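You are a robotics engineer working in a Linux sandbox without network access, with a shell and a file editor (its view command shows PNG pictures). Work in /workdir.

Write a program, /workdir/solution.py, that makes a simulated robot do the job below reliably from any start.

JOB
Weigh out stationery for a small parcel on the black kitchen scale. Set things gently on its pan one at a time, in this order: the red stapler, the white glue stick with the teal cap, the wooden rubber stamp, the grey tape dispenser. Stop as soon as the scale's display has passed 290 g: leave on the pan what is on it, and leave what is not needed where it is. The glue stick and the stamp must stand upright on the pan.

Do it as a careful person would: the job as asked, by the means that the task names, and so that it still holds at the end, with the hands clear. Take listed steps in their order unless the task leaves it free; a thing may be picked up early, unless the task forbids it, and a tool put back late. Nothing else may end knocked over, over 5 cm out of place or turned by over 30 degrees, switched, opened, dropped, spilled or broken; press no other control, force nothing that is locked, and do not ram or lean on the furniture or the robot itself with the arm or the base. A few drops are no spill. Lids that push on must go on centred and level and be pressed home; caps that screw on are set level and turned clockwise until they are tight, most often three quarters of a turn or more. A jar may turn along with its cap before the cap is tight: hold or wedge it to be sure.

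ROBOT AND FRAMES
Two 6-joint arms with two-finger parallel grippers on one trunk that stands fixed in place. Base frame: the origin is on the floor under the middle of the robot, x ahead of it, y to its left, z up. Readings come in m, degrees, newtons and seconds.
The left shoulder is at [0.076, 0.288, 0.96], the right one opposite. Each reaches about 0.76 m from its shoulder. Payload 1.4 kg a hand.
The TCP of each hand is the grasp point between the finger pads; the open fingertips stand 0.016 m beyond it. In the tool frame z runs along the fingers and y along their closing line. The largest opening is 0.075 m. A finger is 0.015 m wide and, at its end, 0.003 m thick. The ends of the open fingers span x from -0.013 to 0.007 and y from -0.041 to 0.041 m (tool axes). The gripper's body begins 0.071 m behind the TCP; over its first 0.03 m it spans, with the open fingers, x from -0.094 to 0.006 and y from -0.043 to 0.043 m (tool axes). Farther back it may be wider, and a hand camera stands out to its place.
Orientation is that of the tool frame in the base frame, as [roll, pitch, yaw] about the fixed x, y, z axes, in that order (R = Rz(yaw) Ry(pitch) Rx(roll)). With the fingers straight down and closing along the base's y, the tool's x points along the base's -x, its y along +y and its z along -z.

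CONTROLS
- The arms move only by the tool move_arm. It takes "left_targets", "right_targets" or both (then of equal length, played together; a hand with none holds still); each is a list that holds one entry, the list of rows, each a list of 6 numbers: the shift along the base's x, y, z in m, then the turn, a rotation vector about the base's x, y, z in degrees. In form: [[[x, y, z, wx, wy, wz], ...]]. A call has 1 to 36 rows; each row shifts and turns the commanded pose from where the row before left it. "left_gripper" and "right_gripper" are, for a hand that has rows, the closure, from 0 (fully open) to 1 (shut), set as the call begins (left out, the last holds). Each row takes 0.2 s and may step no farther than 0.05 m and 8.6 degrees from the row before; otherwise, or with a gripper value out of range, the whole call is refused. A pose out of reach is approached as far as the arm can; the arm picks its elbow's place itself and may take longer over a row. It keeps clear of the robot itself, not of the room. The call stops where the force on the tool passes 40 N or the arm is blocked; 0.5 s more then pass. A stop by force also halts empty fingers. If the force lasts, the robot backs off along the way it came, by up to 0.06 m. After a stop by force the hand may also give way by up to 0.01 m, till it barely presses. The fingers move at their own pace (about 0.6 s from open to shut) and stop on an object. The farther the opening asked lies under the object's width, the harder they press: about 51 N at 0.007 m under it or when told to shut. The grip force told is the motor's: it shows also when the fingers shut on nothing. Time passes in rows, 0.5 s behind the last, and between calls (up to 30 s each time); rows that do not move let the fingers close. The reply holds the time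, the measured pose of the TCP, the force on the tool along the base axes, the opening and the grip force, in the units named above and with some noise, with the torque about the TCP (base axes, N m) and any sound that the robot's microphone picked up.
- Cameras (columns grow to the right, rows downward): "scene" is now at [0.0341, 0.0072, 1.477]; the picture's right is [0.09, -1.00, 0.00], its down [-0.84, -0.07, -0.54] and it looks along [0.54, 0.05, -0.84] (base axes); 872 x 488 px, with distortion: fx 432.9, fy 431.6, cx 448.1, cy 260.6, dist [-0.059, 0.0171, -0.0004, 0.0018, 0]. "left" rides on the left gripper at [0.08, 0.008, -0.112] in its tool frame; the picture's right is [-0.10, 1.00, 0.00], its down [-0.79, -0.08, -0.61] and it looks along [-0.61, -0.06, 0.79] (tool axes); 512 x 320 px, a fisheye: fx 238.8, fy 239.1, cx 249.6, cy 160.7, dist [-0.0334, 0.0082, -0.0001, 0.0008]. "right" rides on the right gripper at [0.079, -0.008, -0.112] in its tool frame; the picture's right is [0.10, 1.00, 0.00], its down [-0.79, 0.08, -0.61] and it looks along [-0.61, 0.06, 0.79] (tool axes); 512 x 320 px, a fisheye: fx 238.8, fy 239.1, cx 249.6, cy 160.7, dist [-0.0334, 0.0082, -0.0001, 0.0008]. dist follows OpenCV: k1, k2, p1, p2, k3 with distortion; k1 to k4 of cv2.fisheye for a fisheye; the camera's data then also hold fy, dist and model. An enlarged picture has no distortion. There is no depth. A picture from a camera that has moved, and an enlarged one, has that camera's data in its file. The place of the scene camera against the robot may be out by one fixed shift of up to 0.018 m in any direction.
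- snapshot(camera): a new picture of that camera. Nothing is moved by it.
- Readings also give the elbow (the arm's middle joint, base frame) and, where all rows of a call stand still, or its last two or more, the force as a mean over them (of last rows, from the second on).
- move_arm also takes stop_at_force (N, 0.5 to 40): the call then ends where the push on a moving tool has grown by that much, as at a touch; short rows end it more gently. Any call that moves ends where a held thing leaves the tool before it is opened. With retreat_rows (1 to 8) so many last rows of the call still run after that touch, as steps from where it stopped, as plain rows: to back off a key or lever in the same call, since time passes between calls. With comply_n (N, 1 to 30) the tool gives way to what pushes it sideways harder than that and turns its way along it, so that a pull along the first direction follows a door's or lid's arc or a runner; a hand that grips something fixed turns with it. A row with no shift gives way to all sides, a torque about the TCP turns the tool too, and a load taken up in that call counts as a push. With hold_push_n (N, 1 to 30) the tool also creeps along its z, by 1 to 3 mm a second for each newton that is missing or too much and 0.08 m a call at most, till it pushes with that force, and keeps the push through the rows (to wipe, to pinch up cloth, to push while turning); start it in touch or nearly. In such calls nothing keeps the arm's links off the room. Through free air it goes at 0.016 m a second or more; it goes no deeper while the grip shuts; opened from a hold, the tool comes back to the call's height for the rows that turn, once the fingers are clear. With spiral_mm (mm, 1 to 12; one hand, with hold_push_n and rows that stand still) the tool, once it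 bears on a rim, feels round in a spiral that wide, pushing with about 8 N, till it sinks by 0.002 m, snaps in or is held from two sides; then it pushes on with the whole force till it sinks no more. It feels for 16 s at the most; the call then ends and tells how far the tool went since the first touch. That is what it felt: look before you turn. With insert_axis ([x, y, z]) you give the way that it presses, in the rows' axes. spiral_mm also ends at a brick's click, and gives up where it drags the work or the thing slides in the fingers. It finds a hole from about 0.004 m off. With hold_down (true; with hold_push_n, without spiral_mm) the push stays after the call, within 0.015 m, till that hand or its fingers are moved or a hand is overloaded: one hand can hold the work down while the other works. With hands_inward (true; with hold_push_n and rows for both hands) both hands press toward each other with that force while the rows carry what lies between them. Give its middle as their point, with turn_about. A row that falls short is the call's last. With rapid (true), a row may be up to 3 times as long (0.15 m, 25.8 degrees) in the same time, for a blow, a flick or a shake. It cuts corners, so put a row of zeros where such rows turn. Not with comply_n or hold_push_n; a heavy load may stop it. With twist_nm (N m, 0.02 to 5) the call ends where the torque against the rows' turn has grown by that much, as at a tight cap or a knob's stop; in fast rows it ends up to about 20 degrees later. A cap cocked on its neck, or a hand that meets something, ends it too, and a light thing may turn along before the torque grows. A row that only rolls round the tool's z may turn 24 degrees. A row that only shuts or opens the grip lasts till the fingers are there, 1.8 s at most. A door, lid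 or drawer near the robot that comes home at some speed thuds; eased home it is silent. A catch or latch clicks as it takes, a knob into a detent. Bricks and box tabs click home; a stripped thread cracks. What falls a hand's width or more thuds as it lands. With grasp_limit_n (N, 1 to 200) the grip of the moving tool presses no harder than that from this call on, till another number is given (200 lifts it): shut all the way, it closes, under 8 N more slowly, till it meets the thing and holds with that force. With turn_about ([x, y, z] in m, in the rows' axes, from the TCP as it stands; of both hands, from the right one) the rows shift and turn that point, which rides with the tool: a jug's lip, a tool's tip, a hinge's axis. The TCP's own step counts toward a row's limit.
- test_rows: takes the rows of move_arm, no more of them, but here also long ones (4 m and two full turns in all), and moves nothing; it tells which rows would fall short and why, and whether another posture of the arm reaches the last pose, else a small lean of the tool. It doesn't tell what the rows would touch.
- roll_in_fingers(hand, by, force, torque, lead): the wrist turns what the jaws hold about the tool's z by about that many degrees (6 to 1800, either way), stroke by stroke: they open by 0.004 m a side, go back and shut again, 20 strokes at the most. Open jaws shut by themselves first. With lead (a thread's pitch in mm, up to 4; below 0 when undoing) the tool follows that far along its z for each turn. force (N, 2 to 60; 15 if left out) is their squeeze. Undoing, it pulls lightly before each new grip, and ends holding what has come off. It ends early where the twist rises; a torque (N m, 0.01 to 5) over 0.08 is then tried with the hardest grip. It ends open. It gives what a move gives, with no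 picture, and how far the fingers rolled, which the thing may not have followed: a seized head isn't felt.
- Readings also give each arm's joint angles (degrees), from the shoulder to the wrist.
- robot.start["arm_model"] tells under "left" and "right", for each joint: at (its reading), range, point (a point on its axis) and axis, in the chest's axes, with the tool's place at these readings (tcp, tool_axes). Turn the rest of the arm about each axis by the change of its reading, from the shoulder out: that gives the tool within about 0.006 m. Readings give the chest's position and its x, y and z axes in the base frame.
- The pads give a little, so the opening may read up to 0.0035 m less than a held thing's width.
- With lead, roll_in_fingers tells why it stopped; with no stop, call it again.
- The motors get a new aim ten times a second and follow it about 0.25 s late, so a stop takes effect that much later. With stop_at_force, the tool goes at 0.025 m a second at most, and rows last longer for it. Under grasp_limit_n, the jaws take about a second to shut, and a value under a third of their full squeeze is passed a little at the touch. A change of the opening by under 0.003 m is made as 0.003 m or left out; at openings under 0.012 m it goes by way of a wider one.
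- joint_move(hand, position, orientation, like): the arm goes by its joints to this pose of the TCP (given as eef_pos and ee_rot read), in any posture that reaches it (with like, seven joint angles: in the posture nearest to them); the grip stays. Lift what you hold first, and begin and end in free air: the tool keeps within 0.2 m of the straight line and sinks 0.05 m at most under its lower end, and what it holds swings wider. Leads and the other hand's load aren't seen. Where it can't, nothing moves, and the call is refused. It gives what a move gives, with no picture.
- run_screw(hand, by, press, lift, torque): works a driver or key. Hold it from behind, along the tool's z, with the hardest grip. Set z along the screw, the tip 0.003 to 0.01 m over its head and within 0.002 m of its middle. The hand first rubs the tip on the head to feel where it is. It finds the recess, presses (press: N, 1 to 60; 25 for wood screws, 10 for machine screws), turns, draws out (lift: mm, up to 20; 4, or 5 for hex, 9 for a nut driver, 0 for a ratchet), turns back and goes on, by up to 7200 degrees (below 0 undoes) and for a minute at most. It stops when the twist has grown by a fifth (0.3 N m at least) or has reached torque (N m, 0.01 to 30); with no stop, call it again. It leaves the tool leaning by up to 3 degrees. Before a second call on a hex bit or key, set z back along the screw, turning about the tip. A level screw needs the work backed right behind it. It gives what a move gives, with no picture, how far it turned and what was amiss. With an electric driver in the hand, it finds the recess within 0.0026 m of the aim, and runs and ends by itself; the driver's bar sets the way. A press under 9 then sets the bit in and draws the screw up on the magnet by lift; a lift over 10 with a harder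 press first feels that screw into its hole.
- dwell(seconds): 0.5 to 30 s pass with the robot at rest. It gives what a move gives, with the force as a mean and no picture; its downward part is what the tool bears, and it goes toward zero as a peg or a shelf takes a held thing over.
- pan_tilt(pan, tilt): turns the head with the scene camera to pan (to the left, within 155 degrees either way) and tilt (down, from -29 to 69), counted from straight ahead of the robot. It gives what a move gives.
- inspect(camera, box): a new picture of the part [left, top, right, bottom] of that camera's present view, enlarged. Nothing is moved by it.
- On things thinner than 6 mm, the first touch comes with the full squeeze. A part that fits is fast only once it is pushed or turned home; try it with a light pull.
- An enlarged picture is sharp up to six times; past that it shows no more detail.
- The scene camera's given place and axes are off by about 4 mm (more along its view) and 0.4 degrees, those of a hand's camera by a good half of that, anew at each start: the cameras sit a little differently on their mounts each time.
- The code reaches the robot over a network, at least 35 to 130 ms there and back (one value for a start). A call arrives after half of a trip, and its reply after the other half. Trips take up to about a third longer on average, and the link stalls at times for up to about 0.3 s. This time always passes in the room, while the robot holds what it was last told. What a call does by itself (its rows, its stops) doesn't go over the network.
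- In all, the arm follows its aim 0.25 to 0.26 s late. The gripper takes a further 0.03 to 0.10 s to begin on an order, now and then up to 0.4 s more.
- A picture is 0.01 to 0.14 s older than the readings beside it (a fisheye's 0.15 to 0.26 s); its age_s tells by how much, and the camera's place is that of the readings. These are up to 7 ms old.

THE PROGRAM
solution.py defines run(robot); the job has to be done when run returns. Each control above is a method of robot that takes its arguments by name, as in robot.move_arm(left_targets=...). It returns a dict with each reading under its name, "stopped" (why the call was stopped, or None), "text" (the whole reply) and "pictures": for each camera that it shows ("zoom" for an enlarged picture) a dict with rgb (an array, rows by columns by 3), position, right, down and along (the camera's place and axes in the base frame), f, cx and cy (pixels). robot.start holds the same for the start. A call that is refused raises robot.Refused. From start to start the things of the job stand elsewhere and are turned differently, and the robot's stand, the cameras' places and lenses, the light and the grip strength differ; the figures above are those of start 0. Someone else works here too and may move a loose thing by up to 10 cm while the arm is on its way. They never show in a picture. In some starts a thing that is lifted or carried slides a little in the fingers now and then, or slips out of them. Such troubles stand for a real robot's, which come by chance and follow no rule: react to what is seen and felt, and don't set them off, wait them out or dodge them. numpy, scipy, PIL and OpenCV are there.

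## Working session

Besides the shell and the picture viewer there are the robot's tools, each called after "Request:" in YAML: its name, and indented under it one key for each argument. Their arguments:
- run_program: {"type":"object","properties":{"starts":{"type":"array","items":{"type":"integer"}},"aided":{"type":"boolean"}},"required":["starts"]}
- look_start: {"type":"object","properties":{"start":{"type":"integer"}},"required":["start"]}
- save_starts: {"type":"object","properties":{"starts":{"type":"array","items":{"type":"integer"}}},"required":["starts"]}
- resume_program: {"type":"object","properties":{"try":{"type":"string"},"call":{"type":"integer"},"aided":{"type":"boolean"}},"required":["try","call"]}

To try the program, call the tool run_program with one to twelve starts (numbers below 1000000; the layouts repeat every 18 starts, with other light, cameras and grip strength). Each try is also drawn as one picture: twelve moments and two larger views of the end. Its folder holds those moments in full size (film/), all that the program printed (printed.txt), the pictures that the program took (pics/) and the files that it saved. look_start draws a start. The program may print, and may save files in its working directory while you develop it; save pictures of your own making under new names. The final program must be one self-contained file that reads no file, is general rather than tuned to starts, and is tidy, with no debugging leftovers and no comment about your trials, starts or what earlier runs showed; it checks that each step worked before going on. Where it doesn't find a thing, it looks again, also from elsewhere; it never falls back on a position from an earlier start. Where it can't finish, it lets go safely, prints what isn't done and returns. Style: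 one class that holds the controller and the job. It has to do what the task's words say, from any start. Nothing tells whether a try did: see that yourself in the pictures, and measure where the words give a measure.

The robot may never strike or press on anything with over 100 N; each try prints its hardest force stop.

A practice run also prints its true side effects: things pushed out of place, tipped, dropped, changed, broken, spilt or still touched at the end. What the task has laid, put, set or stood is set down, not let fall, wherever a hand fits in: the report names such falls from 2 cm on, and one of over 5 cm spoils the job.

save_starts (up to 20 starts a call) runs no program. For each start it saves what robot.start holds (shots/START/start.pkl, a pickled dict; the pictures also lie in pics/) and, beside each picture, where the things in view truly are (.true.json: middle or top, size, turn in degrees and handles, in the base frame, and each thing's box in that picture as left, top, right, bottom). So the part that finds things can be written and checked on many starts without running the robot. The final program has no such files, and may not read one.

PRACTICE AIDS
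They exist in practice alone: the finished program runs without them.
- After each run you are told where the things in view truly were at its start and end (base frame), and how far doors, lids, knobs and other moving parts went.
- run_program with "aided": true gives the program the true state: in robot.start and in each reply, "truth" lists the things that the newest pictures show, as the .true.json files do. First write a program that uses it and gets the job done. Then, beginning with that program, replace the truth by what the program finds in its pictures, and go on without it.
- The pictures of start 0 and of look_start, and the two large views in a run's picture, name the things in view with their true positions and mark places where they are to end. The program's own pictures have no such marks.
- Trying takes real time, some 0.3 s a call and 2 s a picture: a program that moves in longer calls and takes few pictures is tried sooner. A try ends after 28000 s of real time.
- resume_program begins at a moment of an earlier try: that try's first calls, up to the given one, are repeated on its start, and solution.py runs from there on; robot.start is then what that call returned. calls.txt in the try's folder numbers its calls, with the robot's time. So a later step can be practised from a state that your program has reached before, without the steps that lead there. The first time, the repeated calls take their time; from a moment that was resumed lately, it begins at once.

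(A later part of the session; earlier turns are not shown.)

```bash
cd /workdir && ls && wc -l src/*.py && cat build.sh && cat src/head.py
```

```text
build.sh
dev
pics
runs
shots
solution.py
src
start0
   628 src/cls.py
    94 src/debug.py
   233 src/geom.py
   231 src/geom_v1.py
   607 src/head.py
  1235 src/main.py
   466 src/main_v0.py
  3494 total
#!/bin/bash
# build.sh [debug]
cd /workdir
cat src/head.py src/cls.py > src/main.py
if [ "$1" = debug ]; then cat src/main.py src/debug.py > solution.py; else cp src/main.py solution.py; fi
python3 -c "import ast;ast.parse(open('solution.py').read())" && wc -l solution.py
"""Weigh out stationery on a kitchen scale until its display has passed the limit.

Things are found by fitting their outlines to the pictures. The scale, as the head camera
sees it, fixes the world frame; each arm learns its own errors by looking at the scale.
"""
from itertools import chain

import cv2
import numpy as np
from scipy.linalg import block_diag
from scipy.ndimage import gaussian_filter1d, maximum_filter1d
from scipy.spatial.transform import Rotation

# ---------------------------------------------------------------- geometry
# A pose is a 4 x 4 matrix. A step is a shift and a rotation vector (m, rad)
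# along the base axes, about the pose's own origin. Most helpers take stacks.

UP = np.array([0.0, 0.0, 1.0])


def pose(position=(0, 0, 0), rotation=np.eye(3)):
    position = np.asarray(position, float)
    result = np.zeros(np.broadcast_shapes(position.shape[:-1], rotation.shape[:-2]) + (4, 4))
    result[..., :3, :3], result[..., :3, 3], result[..., 3, 3] = rotation, position, 1
    return result


def turn(axes, degrees):
    degrees = np.asarray(degrees, float)
    if len(axes) == 1 and degrees.ndim:
        degrees = degrees[:, None]
    return Rotation.from_euler(axes, degrees, degrees=True).as_matrix()


def pointing(heading, tilt):
    """Tool orientation with the fingers down, tipped forward by tilt toward heading (degrees)."""
    return turn('z', heading) @ turn('y', 180 - np.asarray(tilt))


def inverse(T):
    back = np.swapaxes(T[..., :3, :3], -1, -2)
    return pose(-(back @ T[..., :3, 3:])[..., 0], back)


def apply(T, points):
    return np.asarray(points) @ np.swapaxes(T[..., :3, :3], -1, -2) + T[..., None, :3, 3]


def stepped(T, step):
    return pose(T[..., :3, 3] + step[..., :3], Rotation.from_rotvec(step[..., 3:]).as_matrix() @ T[..., :3, :3])


def step_between(A, B):
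    rotation = Rotation.from_matrix(B[..., :3, :3] @ np.swapaxes(A[..., :3, :3], -1, -2))
    return np.concatenate([B[..., :3, 3] - A[..., :3, 3], rotation.as_rotvec()], axis=-1)


def apart(A, B):
    """One figure (m) for how far two poses differ; a degree counts as 1.3 mm."""
    return np.linalg.norm(step_between(A, B) * [1, 1, 1, 0.075, 0.075, 0.075], axis=-1)


def raised(T, height):
    return pose(T[..., :3, 3] + np.multiply.outer(height, UP), T[..., :3, :3])


def lean(T):
    """Degrees by which a pose's z leans from the vertical."""
    return np.degrees(np.arccos(np.clip(T[..., 2, 2], -1, 1)))


def bearing(vector):
    return np.degrees(np.arctan2(vector[..., 1], vector[..., 0]))


def unit(vector):
    return vector / (np.linalg.norm(vector, axis=-1, keepdims=True) + 1e-12)


def dot(a, b):
    return (a * b).sum(axis=-1)


def subdivided(path, pace):
    """A path of poses with so many put in between that no step is longer than pace (m)."""
    pieces = [path[:1]]
    for start, step in zip(path, step_between(path[:-1], path[1:])):
        count = 1 + int(max(np.linalg.norm(step[:3]), 0.3 * np.linalg.norm(step[3:])) / pace)
        pieces.append(stepped(start, np.outer(np.arange(1, count + 1) / count, step)))
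    return np.concatenate(pieces)


def as_rows(path):
    return (step_between(path[:-1], path[1:]) * np.r_[1, 1, 1, np.degrees([1, 1, 1])]).tolist()


def combinations(*values):
    return [grid.ravel() for grid in np.meshgrid(*values, indexing='ij')]


def spread(across, up, tilt, yaw):
    """Standard deviations of a step, from mm and degrees."""
    return np.r_[np.array([across, across, up]) / 1000, np.radians([tilt, tilt, yaw])]


# ------------------------------------------------------------------ shapes
# A shape is a list of convex parts, (colour, corner points), stacked along z; the first
# part has the colour that the thing is known by. The builders take millimetres.

def lathe(*profile):
    """Round part from (radius, height) pairs."""
    angle = np.radians(np.arange(0, 360, 15))
    return np.vstack([np.c_[r * np.cos(angle), r * np.sin(angle), np.full(24, z)] for r, z in profile]) / 1000


def slab(half_x, half_y, corner, *heights, x=0):
    """Part with a rounded rectangle for its plan."""
    angle = np.radians([start + along for start in range(0, 360, 90) for along in (1, 23, 45, 67, 89)])
    rim = np.c_[np.cos(angle), np.sin(angle)]
    plan = corner * rim + np.sign(rim) * [half_x - corner, half_y - corner] + [x, 0]
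    return np.vstack([np.c_[plan, np.full(20, z)] for z in heights]) / 1000


def loft(*sections):
    """Long part from (x, half width, bottom, top, radius of the upper corners) sections."""
    arc = np.radians([0, 30, 60, 90])
    half = np.vstack([np.c_[np.full(5, x), np.r_[w, w - r + r * np.cos(arc)], np.r_[low, top - r + r * np.sin(arc)]]
                      for x, w, low, top, r in sections])
    return np.vstack([half, half * [1, -1, 1]]) / 1000


def corners(shape):
    return np.vstack([points for _, points in shape])


def middle(shape):
    return (corners(shape).min(axis=0) + corners(shape).max(axis=0)) / 2


def resting(shape, T, floor):
    """T raised or lowered until the shape's lowest point is at the height floor."""
    return raised(T, floor - apply(T, corners(shape))[..., 2].min(axis=-1))


def lattice(shape):
    """Points at most 20 mm apart on the top and bottom of the box round a shape."""
    low, high = corners(shape).min(axis=0), corners(shape).max(axis=0)
    counts = np.r_[np.ceil((high - low)[:2] / 0.02).astype(int) + 1, 2]
    return np.column_stack(combinations(*map(np.linspace, low, high, counts)))


def fingers(opening):
    tip = [(6.5, 0, 16), (6.5, 3.2, 16), (-6, 0, 15.5)]
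    waist = [(7.5, 0, -10), (7.5, 6.4, -10), (-24.5, 0, -10)]
    root = [(7.5, 22.3, -49), (7.5, 24.5, -60), (7.5, 0, -60), (-58, 0, -60)]
    return [('dark', (np.array(part) / 1000 + [0, opening / 2, 0]) * [1, side, 1])
            for part in (tip + waist, waist + root) for side in (1, -1)]


PALM = slab(50, 43, 5, -101, -71, x=-44)
BALL = lathe((500, -850), (1000, 0), (500, 850))


def hand_spheres(opening):
    """Centres (tool frame) and radii of spheres that cover the hand and its camera."""
    finger = np.array([(3, 1, 12, 4), (-5, 1, 12, 4), (2, 2, -2, 5), (-13, 2, -2, 5), (0, 4, -20, 7), (-22, 4, -20, 8),
                       (-4, 10, -45, 13), (-34, 8, -45, 13), (-5, 12, -64, 14), (-48, 12, -64, 16)]) / 1000
    finger[:, 1] += opening / 2
    body = np.array([(-22, 20, -98, 30), (-66, 20, -98, 30), (-22, -20, -98, 30), (-66, -20, -98, 30),
                     (-44, 0, -150, 48), (42, 0, -135, 20), (87, 0, -121, 30)]) / 1000
    spheres = np.vstack([finger, finger * [1, -1, 1, 1], body])
    return spheres[:, :3], spheres[:, 3]


def prism(points, yaw=0):
    """The upright eight-sided prism round some points: side normals, their distances, top."""
    angles = np.radians(yaw + np.arange(0, 360, 45))
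    normals = np.array([np.cos(angles), np.sin(angles)])
    return normals, (points[:, :2] @ normals).max(axis=0), points[:, 2].max()


def clearance(points, radii, prisms):
    """Least gap between each set of spheres and the prisms."""
    least = np.full(points.shape[:-2], np.inf)
    for normals, distances, top in prisms:
        beside, above = (points[..., :2] @ normals - distances).max(axis=-1), points[..., 2] - top
        gap = np.where((beside > 0) & (above > 0), np.hypot(beside, above), np.maximum(beside, above))
        least = np.minimum(least, (gap - radii).min(axis=-1))
    return least


def lift_needed(points, radii, prisms):
    """How far each set of spheres has to rise to pass over the prisms that are in its way."""
    most = np.full(points.shape[:-2], -np.inf)
    for normals, distances, top in prisms:
        beside = (points[..., :2] @ normals - distances).max(axis=-1) - radii
        most = np.maximum(most, np.where(beside < SIDE_GAP, top + radii - points[..., 2], -np.inf).max(axis=-1))
    return most


def crowding(gap):
    """What a gap between the robot and its surroundings costs in a plan."""
    return np.where(gap > 0.007, (np.maximum(0.025 - gap, 0) / 0.008) ** 2, np.inf)


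# ----------------------------------------------------------------- the job

LIMIT = 290
ORDER = ('stapler', 'glue stick', 'rubber stamp', 'tape dispenser')
SCALE = 'scale'
ROUNDS = 16     # of looking and fetching, the failed ones included

# The scale's frame: origin on the desk under its middle, x away from the display.
DISPLAY = [('light', slab(12, 30, 0, 19.5, x=-86))]
TARE_BUTTON = np.array([-0.086, -0.055, 0.021])
PAN_TOP = 0.018
PAN_MIDDLE, PAN_HALF = np.array([0.018, 0]), np.array([0.07, 0.073])

# A 'murky' part blends into its own shadow, so edges against it are not used.
SHAPES = {
    SCALE: [('dark', slab(109.5, 84.5, 19.5, 18)), *DISPLAY, ('murky', slab(107.5, 82.5, 19.5, 0))],
    'stapler': [('red', loft((-71.6, 6.8, 48.3, 56.8, 1.5), (-65, 15.5, 48.5, 57.4, 2), (-40, 17.8, 49.2, 60.9, 6.6),
                             (10, 17.8, 43.4, 55.4, 5), (60, 17, 34.9, 44.9, 6), (67.2, 15.5, 31.4, 42.9, 8.5))),
                (None, slab(75, 19, 8, 0, 12))],
    'glue stick': [('teal', lathe((12.6, 59.2), (12.7, 95.2), (11.5, 97))),
                   ('light', lathe((12.4, 20.6), (12.4, 59.2))), (None, lathe((12.4, 16), (12.4, 20.6))),
                   ('light', lathe((11.6, 0), (11.6, 16)))],
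    'rubber stamp': [('wood', lathe((7.6, 37), *((16.1 * np.cos(a), 62 + 16.1 * np.sin(a))
                                                 for a in np.radians([-25, -12, 0, 12, 25, 40, 55, 70, 85])))),
                     ('wood', lathe((8.5, 18), (7.6, 37))),
                     ('wood', np.vstack([slab(30.8, 14.9, 2.6, 6.7, 16.4), slab(29.1, 13.2, 2, 18)])),
                     (None, slab(29, 13.5, 1, 0, 6.7))],
    'tape dispenser': [('tape', loft(*((24.8 + 33.1 * np.cos(a), 9.6, 33, 38.4 + 33.1 * np.sin(a), 0)
                                       for a in np.radians(np.arange(0, 181, 15))))),
                       ('tape', loft((-68.3, 9.6, 55.8, 55.8, 0), (20, 9.6, 71.3, 71.3, 0))),
                       (None, slab(75, 29, 6, 0, 33))],
}

# How a thing may lie: turns about its x, then its y.
ATTITUDES = {SCALE: [(0, 0)], 'stapler': [(0, 0), (90, 0), (-90, 0)], 'glue stick': [(0, 0), (90, 0)],
             'rubber stamp': [(0, 0), (90, 0), (0, 112)], 'tape dispenser': [(0, 0)]}

# grip: where the fingers take it; width: across the grip; force: of the grip (N); stands: it has a round
# grip and must end upright; touch: grams that show it has landed; places: on the pan, roomy and tight.
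HANDLING = {
    'stapler': dict(grip=(0, 0, 0.042), width=0.036, force=45, stands=False, swing=0.7, touch=100,
                    places=((0.02, -0.04), (0.018, -0.058))),
    'glue stick': dict(grip=(0, 0, 0.072), width=0.025, force=35, stands=True, swing=0.7, touch=15,
                       places=((0.055, 0.03), (0.066, 0.058))),
    'rubber stamp': dict(grip=(0, 0, 0.061), width=0.032, force=35, stands=True, swing=3, touch=15,
                         places=((-0.005, 0.036), (-0.012, 0.058))),
    'tape dispenser': dict(grip=(0, 0, 0.024), width=0.058, force=60, stands=False, swing=0.7, touch=250,
                           places=((0.018, 0.002), (0.018, 0.002))),
}


def grip_point(name, T):
    """Where to take a thing that lies as T says, in its own frame."""
    return np.array(HANDLING[name]['grip'] if HANDLING[name]['stands'] or lean(T) < 45 else middle(SHAPES[name]))


def grasps_of(name, T):
    """Tool poses that take a thing with a level closing line, and how awkward each is."""
    stands = HANDLING[name]['stands']
    if stands and lean(T) < 30:
        headings = np.arange(-180, 180, 15)
    else:
        headings = bearing(T[:3, 2 if stands else 0]) + np.array([0, 180])
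    heading, tilt, short = combinations(headings, np.arange(-60, 61, 5), (0, 0.005, 0.009))
    rotations = pointing(heading, tilt)
    grasps = pose(apply(T, [grip_point(name, T)]) - short[:, None] * rotations[..., 2], rotations)
    return grasps, ((tilt - 22) / 20) ** 2 + short / 0.003


def on_pan(name, T, slack):
    """Whether a thing at T, in the scale's frame, lies well on the pan."""
    centre, rim = (abs(apply(T, points)[..., :2] - PAN_MIDDLE) for points in ([middle(SHAPES[name])], lattice(SHAPES[name])))
    overhang = 0 if HANDLING[name]['stands'] else np.array([0.012, 0.006])
    return (centre < PAN_HALF - 0.012 + slack).all(axis=(-2, -1)) & (rim < PAN_HALF + overhang + slack).all(axis=(-2, -1))


# --------------------------------------------------------------- the robot

HANDS = {'left': 1, 'right': -1}
FULL_OPENING = 0.075
BODY = [prism(slab(155, 450, 0, 865))] + [prism(lathe((60, 1000)) + [0.06, 0.3 * side, 0]) for side in (1, -1)]
HEAD_POSES = ((-10, 58), (25, 55), (-35, 55))
USUAL_DESK_HEIGHT = 0.75
WORK_AREA = np.array([(0.2, -0.62), (0.74, 0.5)])
TRAVEL_HEIGHT = 0.16    # of the empty hand over the desk, clear of everything on it
CARRY_HEIGHT = 0.016    # of a carried thing over what it passes: low, should it slip out
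SIDE_GAP = 0.013        # between a carried thing and what it passes
STAGE = 10              # waypoints between two looks at a carried thing
LEAST_BEND = 18         # of the elbow, in degrees
DRAG = np.radians([0.1, 0.52, 0.32, 0.28, 0.2, 0.2])    # by which friction makes each joint trail its command

# The arms' errors: an offset of each joint, a shift of the whole arm, and a rest that goes with the posture.
OFFSET_VARIANCE = np.r_[np.full(6, np.radians(3)), np.full(3, 0.01)] ** 2
REST_VARIANCE = spread(3, 3, 0.4, 0.4) ** 2


def posture(arm, T):
    """Angles, points and axes of the six joints that put the tool at T."""
    wrist, finger = apply(T, [arm['wrist']])[..., 0, :], T[..., :3, 2]
    out = unit((wrist - arm['base']) * [1, 1, 0])
    side = np.cross(UP, out)
    link = unit(finger - side * dot(finger, side)[..., None])
    shoulder, fourth = arm['base'] + arm['lengths'][0] * out, wrist - arm['lengths'][3] * link
    upper, fore = arm['lengths'][1:3]
    chord, span = unit(fourth - shoulder), np.linalg.norm(fourth - shoulder, axis=-1, keepdims=True)
    along = np.clip((upper ** 2 - fore ** 2 + span ** 2) / (2 * span), -upper, upper)
    elbow = shoulder + along * chord + np.sqrt(upper ** 2 - along ** 2) * np.cross(chord, side)
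    pitches = [np.arctan2(dot(part, out), part[..., 2]) for part in (elbow - shoulder, fourth - elbow, link)]
    fifth = np.cross(link, side)
    angles = [np.arctan2(out[..., 1], out[..., 0]), pitches[0], pitches[1] - pitches[0], pitches[2] - pitches[1],
              np.arcsin(np.clip(dot(finger, side), -1, 1)),
< truncated lines 340-355 >
....mean(axis=1) - at)
    arm['play'] = np.radians(np.ptp(ranges, axis=1)) / 2
    return arm


def wrapped(angle):
    return (angle + np.pi) % (2 * np.pi) - np.pi


def error_modes(arm, T):
    """Joint angles at T, and the tool's steps for an offset of each joint and a shift of the whole arm."""
    angles, points, axes = posture(arm, T)
    modes = np.concatenate([np.cross(axes, T[..., None, :3, 3] - points), axes], axis=-1)
    shifts = np.broadcast_to(np.eye(3, 6), modes.shape[:-2] + (3, 6))
    return wrapped(angles - arm['middle']), np.concatenate([modes, shifts], axis=-2)


def likeness(angles, others):
    """How alike the remaining errors of two postures are."""
    return np.exp(-0.5 * ((angles[..., None, :] - others) ** 2).sum(axis=-1) / 0.45 ** 2)


def explain(sightings):
    """Fits an arm's errors to sightings, each (angles, modes, error, covariance), leaving out those that clash."""
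    angles, modes, errors, covariances = map(np.array, zip(*sightings))
    modes = np.hstack(modes)
    precision = np.linalg.inv(modes.T * OFFSET_VARIANCE @ modes + block_diag(*covariances)
                              + np.kron(likeness(angles, angles), np.diag(REST_VARIANCE)))
    weights = (precision @ errors.ravel()).reshape(-1, 6)
    blocks = precision.reshape(len(weights), 6, -1, 6)
    surprises = [weight @ np.linalg.solve(blocks[k, :, k], weight) for k, weight in enumerate(weights)]
    if max(surprises) > 50 and len(sightings) > 1:
        return explain([sighting for k, sighting in enumerate(sightings) if k != np.argmax(surprises)])
    return dict(sightings=sightings, offsets=OFFSET_VARIANCE * (modes @ weights.ravel()), angles=angles,
                rests=REST_VARIANCE * weights)


# ---------------------------------------------------------------- pictures

# hue and its tolerance, least saturation, and the mix of linear R, G, B that is high inside
COLOURS = {'red': (0, 15, 0.33, (1, -1, 0)), 'teal': (186, 25, 0.25, (-1, 0.5, 0.5)),
           'wood': (30, 11, 0.28, (1, 0, -1)), 'tape': (51, 10, 0.22, (0, 1, -1))}


def desk_white(rgb):
    """Colour of the bright, neutral surface that fills much of a picture."""
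    some = rgb[::4, ::4].reshape(-1, 3).astype(np.float32)
    some = some[np.ptp(some, axis=1) <= 0.3 * some.max(axis=1)]
    return np.median(some[some.sum(axis=1) >= np.percentile(some.sum(axis=1), 70)], axis=0)


def layers(rgb, white):
    """For each colour, a picture of two channels: its tone and its mask."""
    balanced = rgb.astype(np.float32) / white
    linear = balanced ** 2.2
    hue, saturation, value = cv2.split(cv2.cvtColor(cv2.GaussianBlur(balanced, (0, 0), 1), cv2.COLOR_RGB2HSV))
    grey = linear.mean(axis=2)
    found = {'dark': (-grey, (value < 0.58) & (value < 1.08 * cv2.GaussianBlur(value, (0, 0), 4))),
             'light': (linear.min(axis=2), value * (1 - saturation) > 0.47)}
    for colour, (usual, tolerance, least, mix) in COLOURS.items():
        mask = (abs((hue - usual + 180) % 360 - 180) < tolerance) & (saturation > least) & (saturation * value > 0.07)
        found[colour] = (linear @ np.float32(mix), mask)
    return {colour: np.dstack([tone, cv2.GaussianBlur(mask.astype(np.float32), (0, 0), 0.8)])
            for colour, (tone, mask) in found.items()}


def camera_pose(picture):
    axes = np.transpose([picture['right'], picture['down'], picture['along']])
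    return pose(picture['position'], Rotation.from_matrix(axes).as_matrix())


def box_round(lens, camera, points):
    """The box in a camera's own, distorted picture that holds some points."""
    local = apply(inverse(camera), points)
    off_axis = np.linalg.norm(local[:, :2], axis=1, keepdims=True)
    radius = np.minimum(np.arctan2(off_axis, local[:, 2:]), 1.1)
    if lens.get('model') != 'fisheye':
        radius = np.tan(radius)
    pixels = unit(local[:, :2]) * radius * (1 + lens['dist'][0] * radius ** 2) * lens['f'] + [lens['cx'], lens['cy']]
    size = np.array(lens['rgb'].shape[1::-1])
    low = np.clip(pixels.min(axis=0), 0, size - 40)
    return np.r_[low, np.clip(pixels.max(axis=0), low + 39, size - 1)].astype(int).tolist()


def project(view, points):
    local = apply(inverse(view['camera']), points)
    return local[:, :2] / np.maximum(local[:, 2:], 0.01) * view['f'] + view['centre']


def sample(image, pixels):
    return cv2.remap(image, pixels.astype(np.float32), None, cv2.INTER_LINEAR, borderMode=cv2.BORDER_REPLICATE)


def paint(canvas, pixels, value):
    hull = cv2.convexHull(np.round(np.clip(pixels, -4000, 4000) * 4).astype(np.int32))
    cv2.fillConvexPoly(canvas, hull, value, shift=2)


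def behind(view, parts):
    """The view with the distance, for each pixel, up to which none of these convex parts is in the way."""
    free = np.full(view['rgb'].shape[:2], 9, np.float32)
    distances = [np.linalg.norm(points - view['camera'][:3, 3], axis=1).min() for points in parts]
    for k in np.argsort(distances)[::-1]:
        paint(free, project(view, parts[k]), distances[k])
    return dict(view, free=cv2.erode(free, np.ones((5, 5))))


def colour_spots(view, shape, floor):
    """The likeliest places of a shape in the work area, going by patches of its colour."""
    colour, points = shape[0]
    cell = 0.005
    x, y = np.mgrid[tuple(slice(low - 0.1, high + 0.1, cell) for low, high in WORK_AREA.T)]
    grid = np.stack([x, y, np.full_like(x, floor + points[:, 2].mean() / 2)], axis=-1)
    pixels = project(view, grid.reshape(-1, 3)).reshape(*x.shape, 2)
    shown = ((pixels > 0) & (pixels < view['rgb'].shape[1::-1])).all(axis=-1)
    mask = np.float32(sample(view['layers'][colour], pixels)[..., 1] * shown)
    size = 0.35 * np.median(np.ptp(points, axis=0)) / cell
    patches = cv2.GaussianBlur(mask, (0, 0), size) - cv2.GaussianBlur(mask, (0, 0), 2.5 * size)
    patches *= ((grid[..., :2] > WORK_AREA[0]) & (grid[..., :2] < WORK_AREA[1])).all(axis=-1)
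    peaks = (patches > 0.08) & (patches == cv2.dilate(patches, np.ones((15, 15))))
    return grid[peaks][np.argsort(-patches[peaks])[:4]]


def outline(view, shape, T):
    """Points along the colour edges that a shape shows: place, outward normal, colour, and whether in sight."""
    eye = apply(inverse(T), [view['camera'][:3, 3]])[0, 2]
    parts = sorted(shape, key=lambda part: -max(part[1][:, 2].min() - eye, eye - part[1][:, 2].max(), 0))
    labels = np.zeros(view['free'].shape, np.uint8)
    places, normals, owners = [], [], []
    for label, (colour, points) in enumerate(parts, 1):
        points = apply(T, points)
        pixels = project(view, points)
        paint(labels, pixels, label)
        if colour in view['layers']:
            first = cv2.convexHull(pixels.astype(np.float32), returnPoints=False).ravel()
            second = np.roll(first, -1)
            sides = pixels[second] - pixels[first]
            lengths = np.linalg.norm(sides, axis=1) + 1e-9
            ends = np.cumsum(lengths)
            at = np.arange(0.1, ends[-1], max(3, ends[-1] / 150))
            side = np.searchsorted(ends, at)
            share = ((ends[side] - at) / lengths[side])[:, None]
            places.append(points[first[side]] * share + points[second[side]] * (1 - share))
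            normals.append(sides[side, ::-1] * [1, -1] / lengths[side, None])
            owners.append(np.full(len(at), label))
    places, normals, owners = np.vstack(places), np.vstack(normals), np.concatenate(owners)
    pixels = project(view, places)
    limit = np.array(labels.shape[::-1]) - 1
    within, beyond = (np.clip(np.round(pixels + way * normals), 0, limit).astype(int).T for way in (-1.5, 2.5))
    colours = np.array([''] + [colour or '' for colour, _ in parts])
    ground = colours[labels[beyond[1], beyond[0]]]
    shown = (labels[within[1], within[0]] == owners) & (ground != colours[owners]) & (ground != 'murky')
    in_sight = (pixels > 4).all(axis=1) & (pixels < limit - 4).all(axis=1)
    in_sight &= np.linalg.norm(places - view['camera'][:3, 3], axis=1) < view['free'][beyond[1], beyond[0]]
    return places[shown], normals[shown], colours[owners][shown], in_sight[shown]


def edges(view, pixels, normals, colours, reach):
    """How far out along each normal its colour ends (pixels), and how clear that edge is (0 to 1)."""
    along = np.arange(-reach - 3, reach + 3.1, 0.5)
    offsets, clear = np.zeros(len(pixels)), np.zeros(len(pixels))
    for colour in np.unique(colours):
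        own = colours == colour
        profile = sample(view['layers'][colour], pixels[own, None] + along[:, None] * normals[own, None])
        drop = -gaussian_filter1d(profile[..., 0], 2, axis=1, order=1)
        mask = profile[..., 1]
        gate = np.maximum(mask[:, :-12], mask[:, 3:-9]) * (1 - np.minimum(mask[:, 9:-3], mask[:, 12:]))
        gate *= (drop[:, 6:-6] >= np.maximum(drop[:, 5:-7], drop[:, 7:-5]))
        contrast = drop[:, 6:-6] / (abs(profile[:, 6:-6, 0]) + 0.02)
        best = np.argmax(contrast * gate * np.exp(-0.5 * (along[6:-6] / reach) ** 2), axis=1)
        rows = np.arange(len(best))
        before, peak, after = (drop[rows, best + 6 + k] for k in (-1, 0, 1))
        fraction = np.clip(0.5 * (before - after) / np.minimum(before - 2 * peak + after, -1e-9), -1, 1)
        offsets[own] = along[best + 6] + 0.5 * fraction
        clear[own] = gate[rows, best] * np.clip(contrast[rows, best] / 0.12, 0, 1)
    return offsets, clear


def pixels_per_metre(view, T):
    return view['f'] / max(apply(inverse(view['camera']), [T[:3, 3]])[0, 2], 0.05)


def align(view, shape, T, reach):
    """Slides a shape over the picture by up to reach (m) onto its colours; gives a score and the pose."""
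    places, normals, colours, in_sight = outline(view, shape, T)
    if in_sight.sum() < 10:
        return 0, T
    scale = pixels_per_metre(view, T)
    pitch = max(1.5, reach * scale / 14)
    shifts = np.mgrid[-14:15, -14:15].reshape(2, -1).T * pitch
    pixels, score = project(view, places), np.zeros(len(shifts))
    for colour in np.unique(colours[in_sight]):
        own = in_sight & (colours == colour)
        spots, out = pixels[own] + shifts[:, None], normals[own] * (pitch + 1.5)
        layer = view['layers'][colour]
        score += (sample(layer, spots - out) - sample(layer, spots + out))[..., 1].sum(axis=1)
    best = np.argmax(score * (1 - 0.1 * np.linalg.norm(shifts, axis=1) / (14 * pitch)))
    return score[best] / len(places), pose(T[:3, 3] + view['camera'][:3, :2] @ shifts[best] / scale, T[:3, :3])


def fit(view, shape, T, expected, doubt):
    """Fits a shape's outline to the picture, starting at T, with the belief (expected, doubt).

    Gives the pose, the share of the outline that is visible, the share and the amount of that
    which match, and what the picture alone says: a step from the pose and its covariance.
    """
    scale = pixels_per_metre(view, T)
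    for reach in (12, 9, 6, 4, 3, 3):
        places, normals, colours, in_sight = outline(view, shape, T)
        if in_sight.sum() < 10:
            return dict(pose=T, visible=0, match=0, support=0)
        places, normals, colours = places[in_sight], normals[in_sight], colours[in_sight]
        offsets, clear = edges(view, project(view, places), normals, colours, reach)
        local = apply(inverse(view['camera']), places)
        slope = np.c_[normals, -(normals * local[:, :2]).sum(1) / local[:, 2]] * view['f'] / local[:, 2:]
        slope = slope @ view['camera'][:3, :3].T
        slope = np.c_[slope, np.cross(places - T[:3, 3], slope)]
        noise = np.hypot(0.4, 0.0003 * scale)
        step = np.zeros(6)
        for _ in range(5):
            misses = offsets - slope @ step
            weights = clear / (1 + (misses / (noise * reach / 3)) ** 2) * 25 / len(in_sight) / noise ** 2
            normal, pull = slope.T @ (slope * weights[:, None]), slope.T @ (weights * offsets)
            step = np.linalg.solve(normal + np.diag(doubt ** -2), pull + step_between(T, expected) / doubt ** 2)
        T = stepped(T, step)
    covariance = np.linalg.inv(normal + np.diag(spread(100, 100, 60, 60) ** -2))
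    hits = np.minimum(2 * clear, 1) * np.exp(-0.5 * (misses / (2 * noise)) ** 2)
    telling = colours == shape[0][0]
    return dict(pose=T, visible=in_sight.mean(), match=hits @ telling / (telling.sum() + 1), support=hits.sum(),
                step=covariance @ (pull - normal @ step), covariance=covariance)


def follow(view, shape, T, doubt, reach):
    """Fits a shape that is believed to be at T, or within reach (m) of it."""
    fits = [fit(view, shape, start, T, doubt) for start in (T, align(view, shape, T, reach)[1])]
    return fit(view, shape, max(fits, key=lambda seen: seen['support'])['pose'], T, doubt)


DIGITS = """
..+##+.. ..+##+.. ..####+. .+####+. ....##+. .######. ..+###+. +######+ .+####+. .+###+..
.+#####. .+###+.. .######. .######. ...+##+. .##++++. .+#####. +######+ .##++##. .#####+.
.##..##. .#++#+.. +##..##+ +##..##+ ...###+. .##..... .##..++. .....##. +##..+#+ +##..##.
+#+..+#+ .+.+#+.. .....##+ .....##+ ..+#+#+. +##+++.. +#+..... ....+#+. .##..+#+ +#+..+#+
+#+..+#+ ...+#+.. ....+##. ...++#+. .+#++#+. +#####+. +#+###+. ....##.. .+#++#+. +#+..##+
+#+..+#+ ...+#+.. ...+##+. ...###+. .##.+#+. +##++##+ +##++##+ ...+#+.. .+####+. .##++##+
+#+..+#+ ...+#+.. ..+##+.. ...++##+ +#+.+#+. .....+#+ +##..+#+ ...##... +##..+#+ .+###+#+
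+#+..+#+ ...+#+.. .+##+... .+...+#+ ######## .....+#+ +##..+#+ ..+##... +#+..+#+ .....+#+
.##..##. ...+#+.. .##+.... +#+..+#+ ++++###+ +#+..##+ .##..+#+ ..+#+... +#+..+#+ .++..##.
.+####+. .+#####+ +######+ .######+ ....+#+. +######. .+#####. ..##+... .##++##+ .#####+.
..+##+.. +######+ +######+ .+####+. ....+#+. .+###+.. ..+###+. ..+#+... .+####+. .+###+..
"""
GLYPHS = np.array([['.+#'.index(mark) for row in DIGITS.split()[digit::10] for mark in row] for digit in range(10)])


def read_number(face):
    """The number before the unit on a straightened display, or None where it isn't plain."""
    ink = (1 - face / np.maximum(cv2.blur(cv2.dilate(face, np.ones((21, 21))), (21, 21)), 1))[4:-4, 6:-6]
    solid = ink > 0.5 * np.percentile(ink, 98)
    columns = np.flatnonzero(solid.sum(axis=0) > 1)
    if len(columns) < 40:
        return None
    left, right = columns[0], columns[np.argmax(np.diff(columns))] + 1
    rows = np.flatnonzero(solid[:, left:right].sum(axis=1) > 1)
    if len(rows) < 30 or abs(left + columns[-1] - ink.shape[1]) > 16:
        return None
    height = rows[-1] + 1 - rows[0]
    count, margin = max(1, round((right - left) / (0.78 * height) + 0.12)), round(0.05 * height)
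    strip = ink[rows[0]:rows[-1] + 1, max(0, left - margin):right + margin]
    cells = np.hsplit(cv2.resize(strip, (8 * count, 11), interpolation=cv2.INTER_AREA), count)
    scores = np.corrcoef([cell.ravel() for cell in cells], GLYPHS)[:count, count:]
    second, best = np.sort(scores, axis=1)[:, -2:].T
    if not (best.min() > 0.78 and (best - second).min() > 0.07):
        return None
    return int(''.join(map(str, scores.argmax(axis=1))))
```

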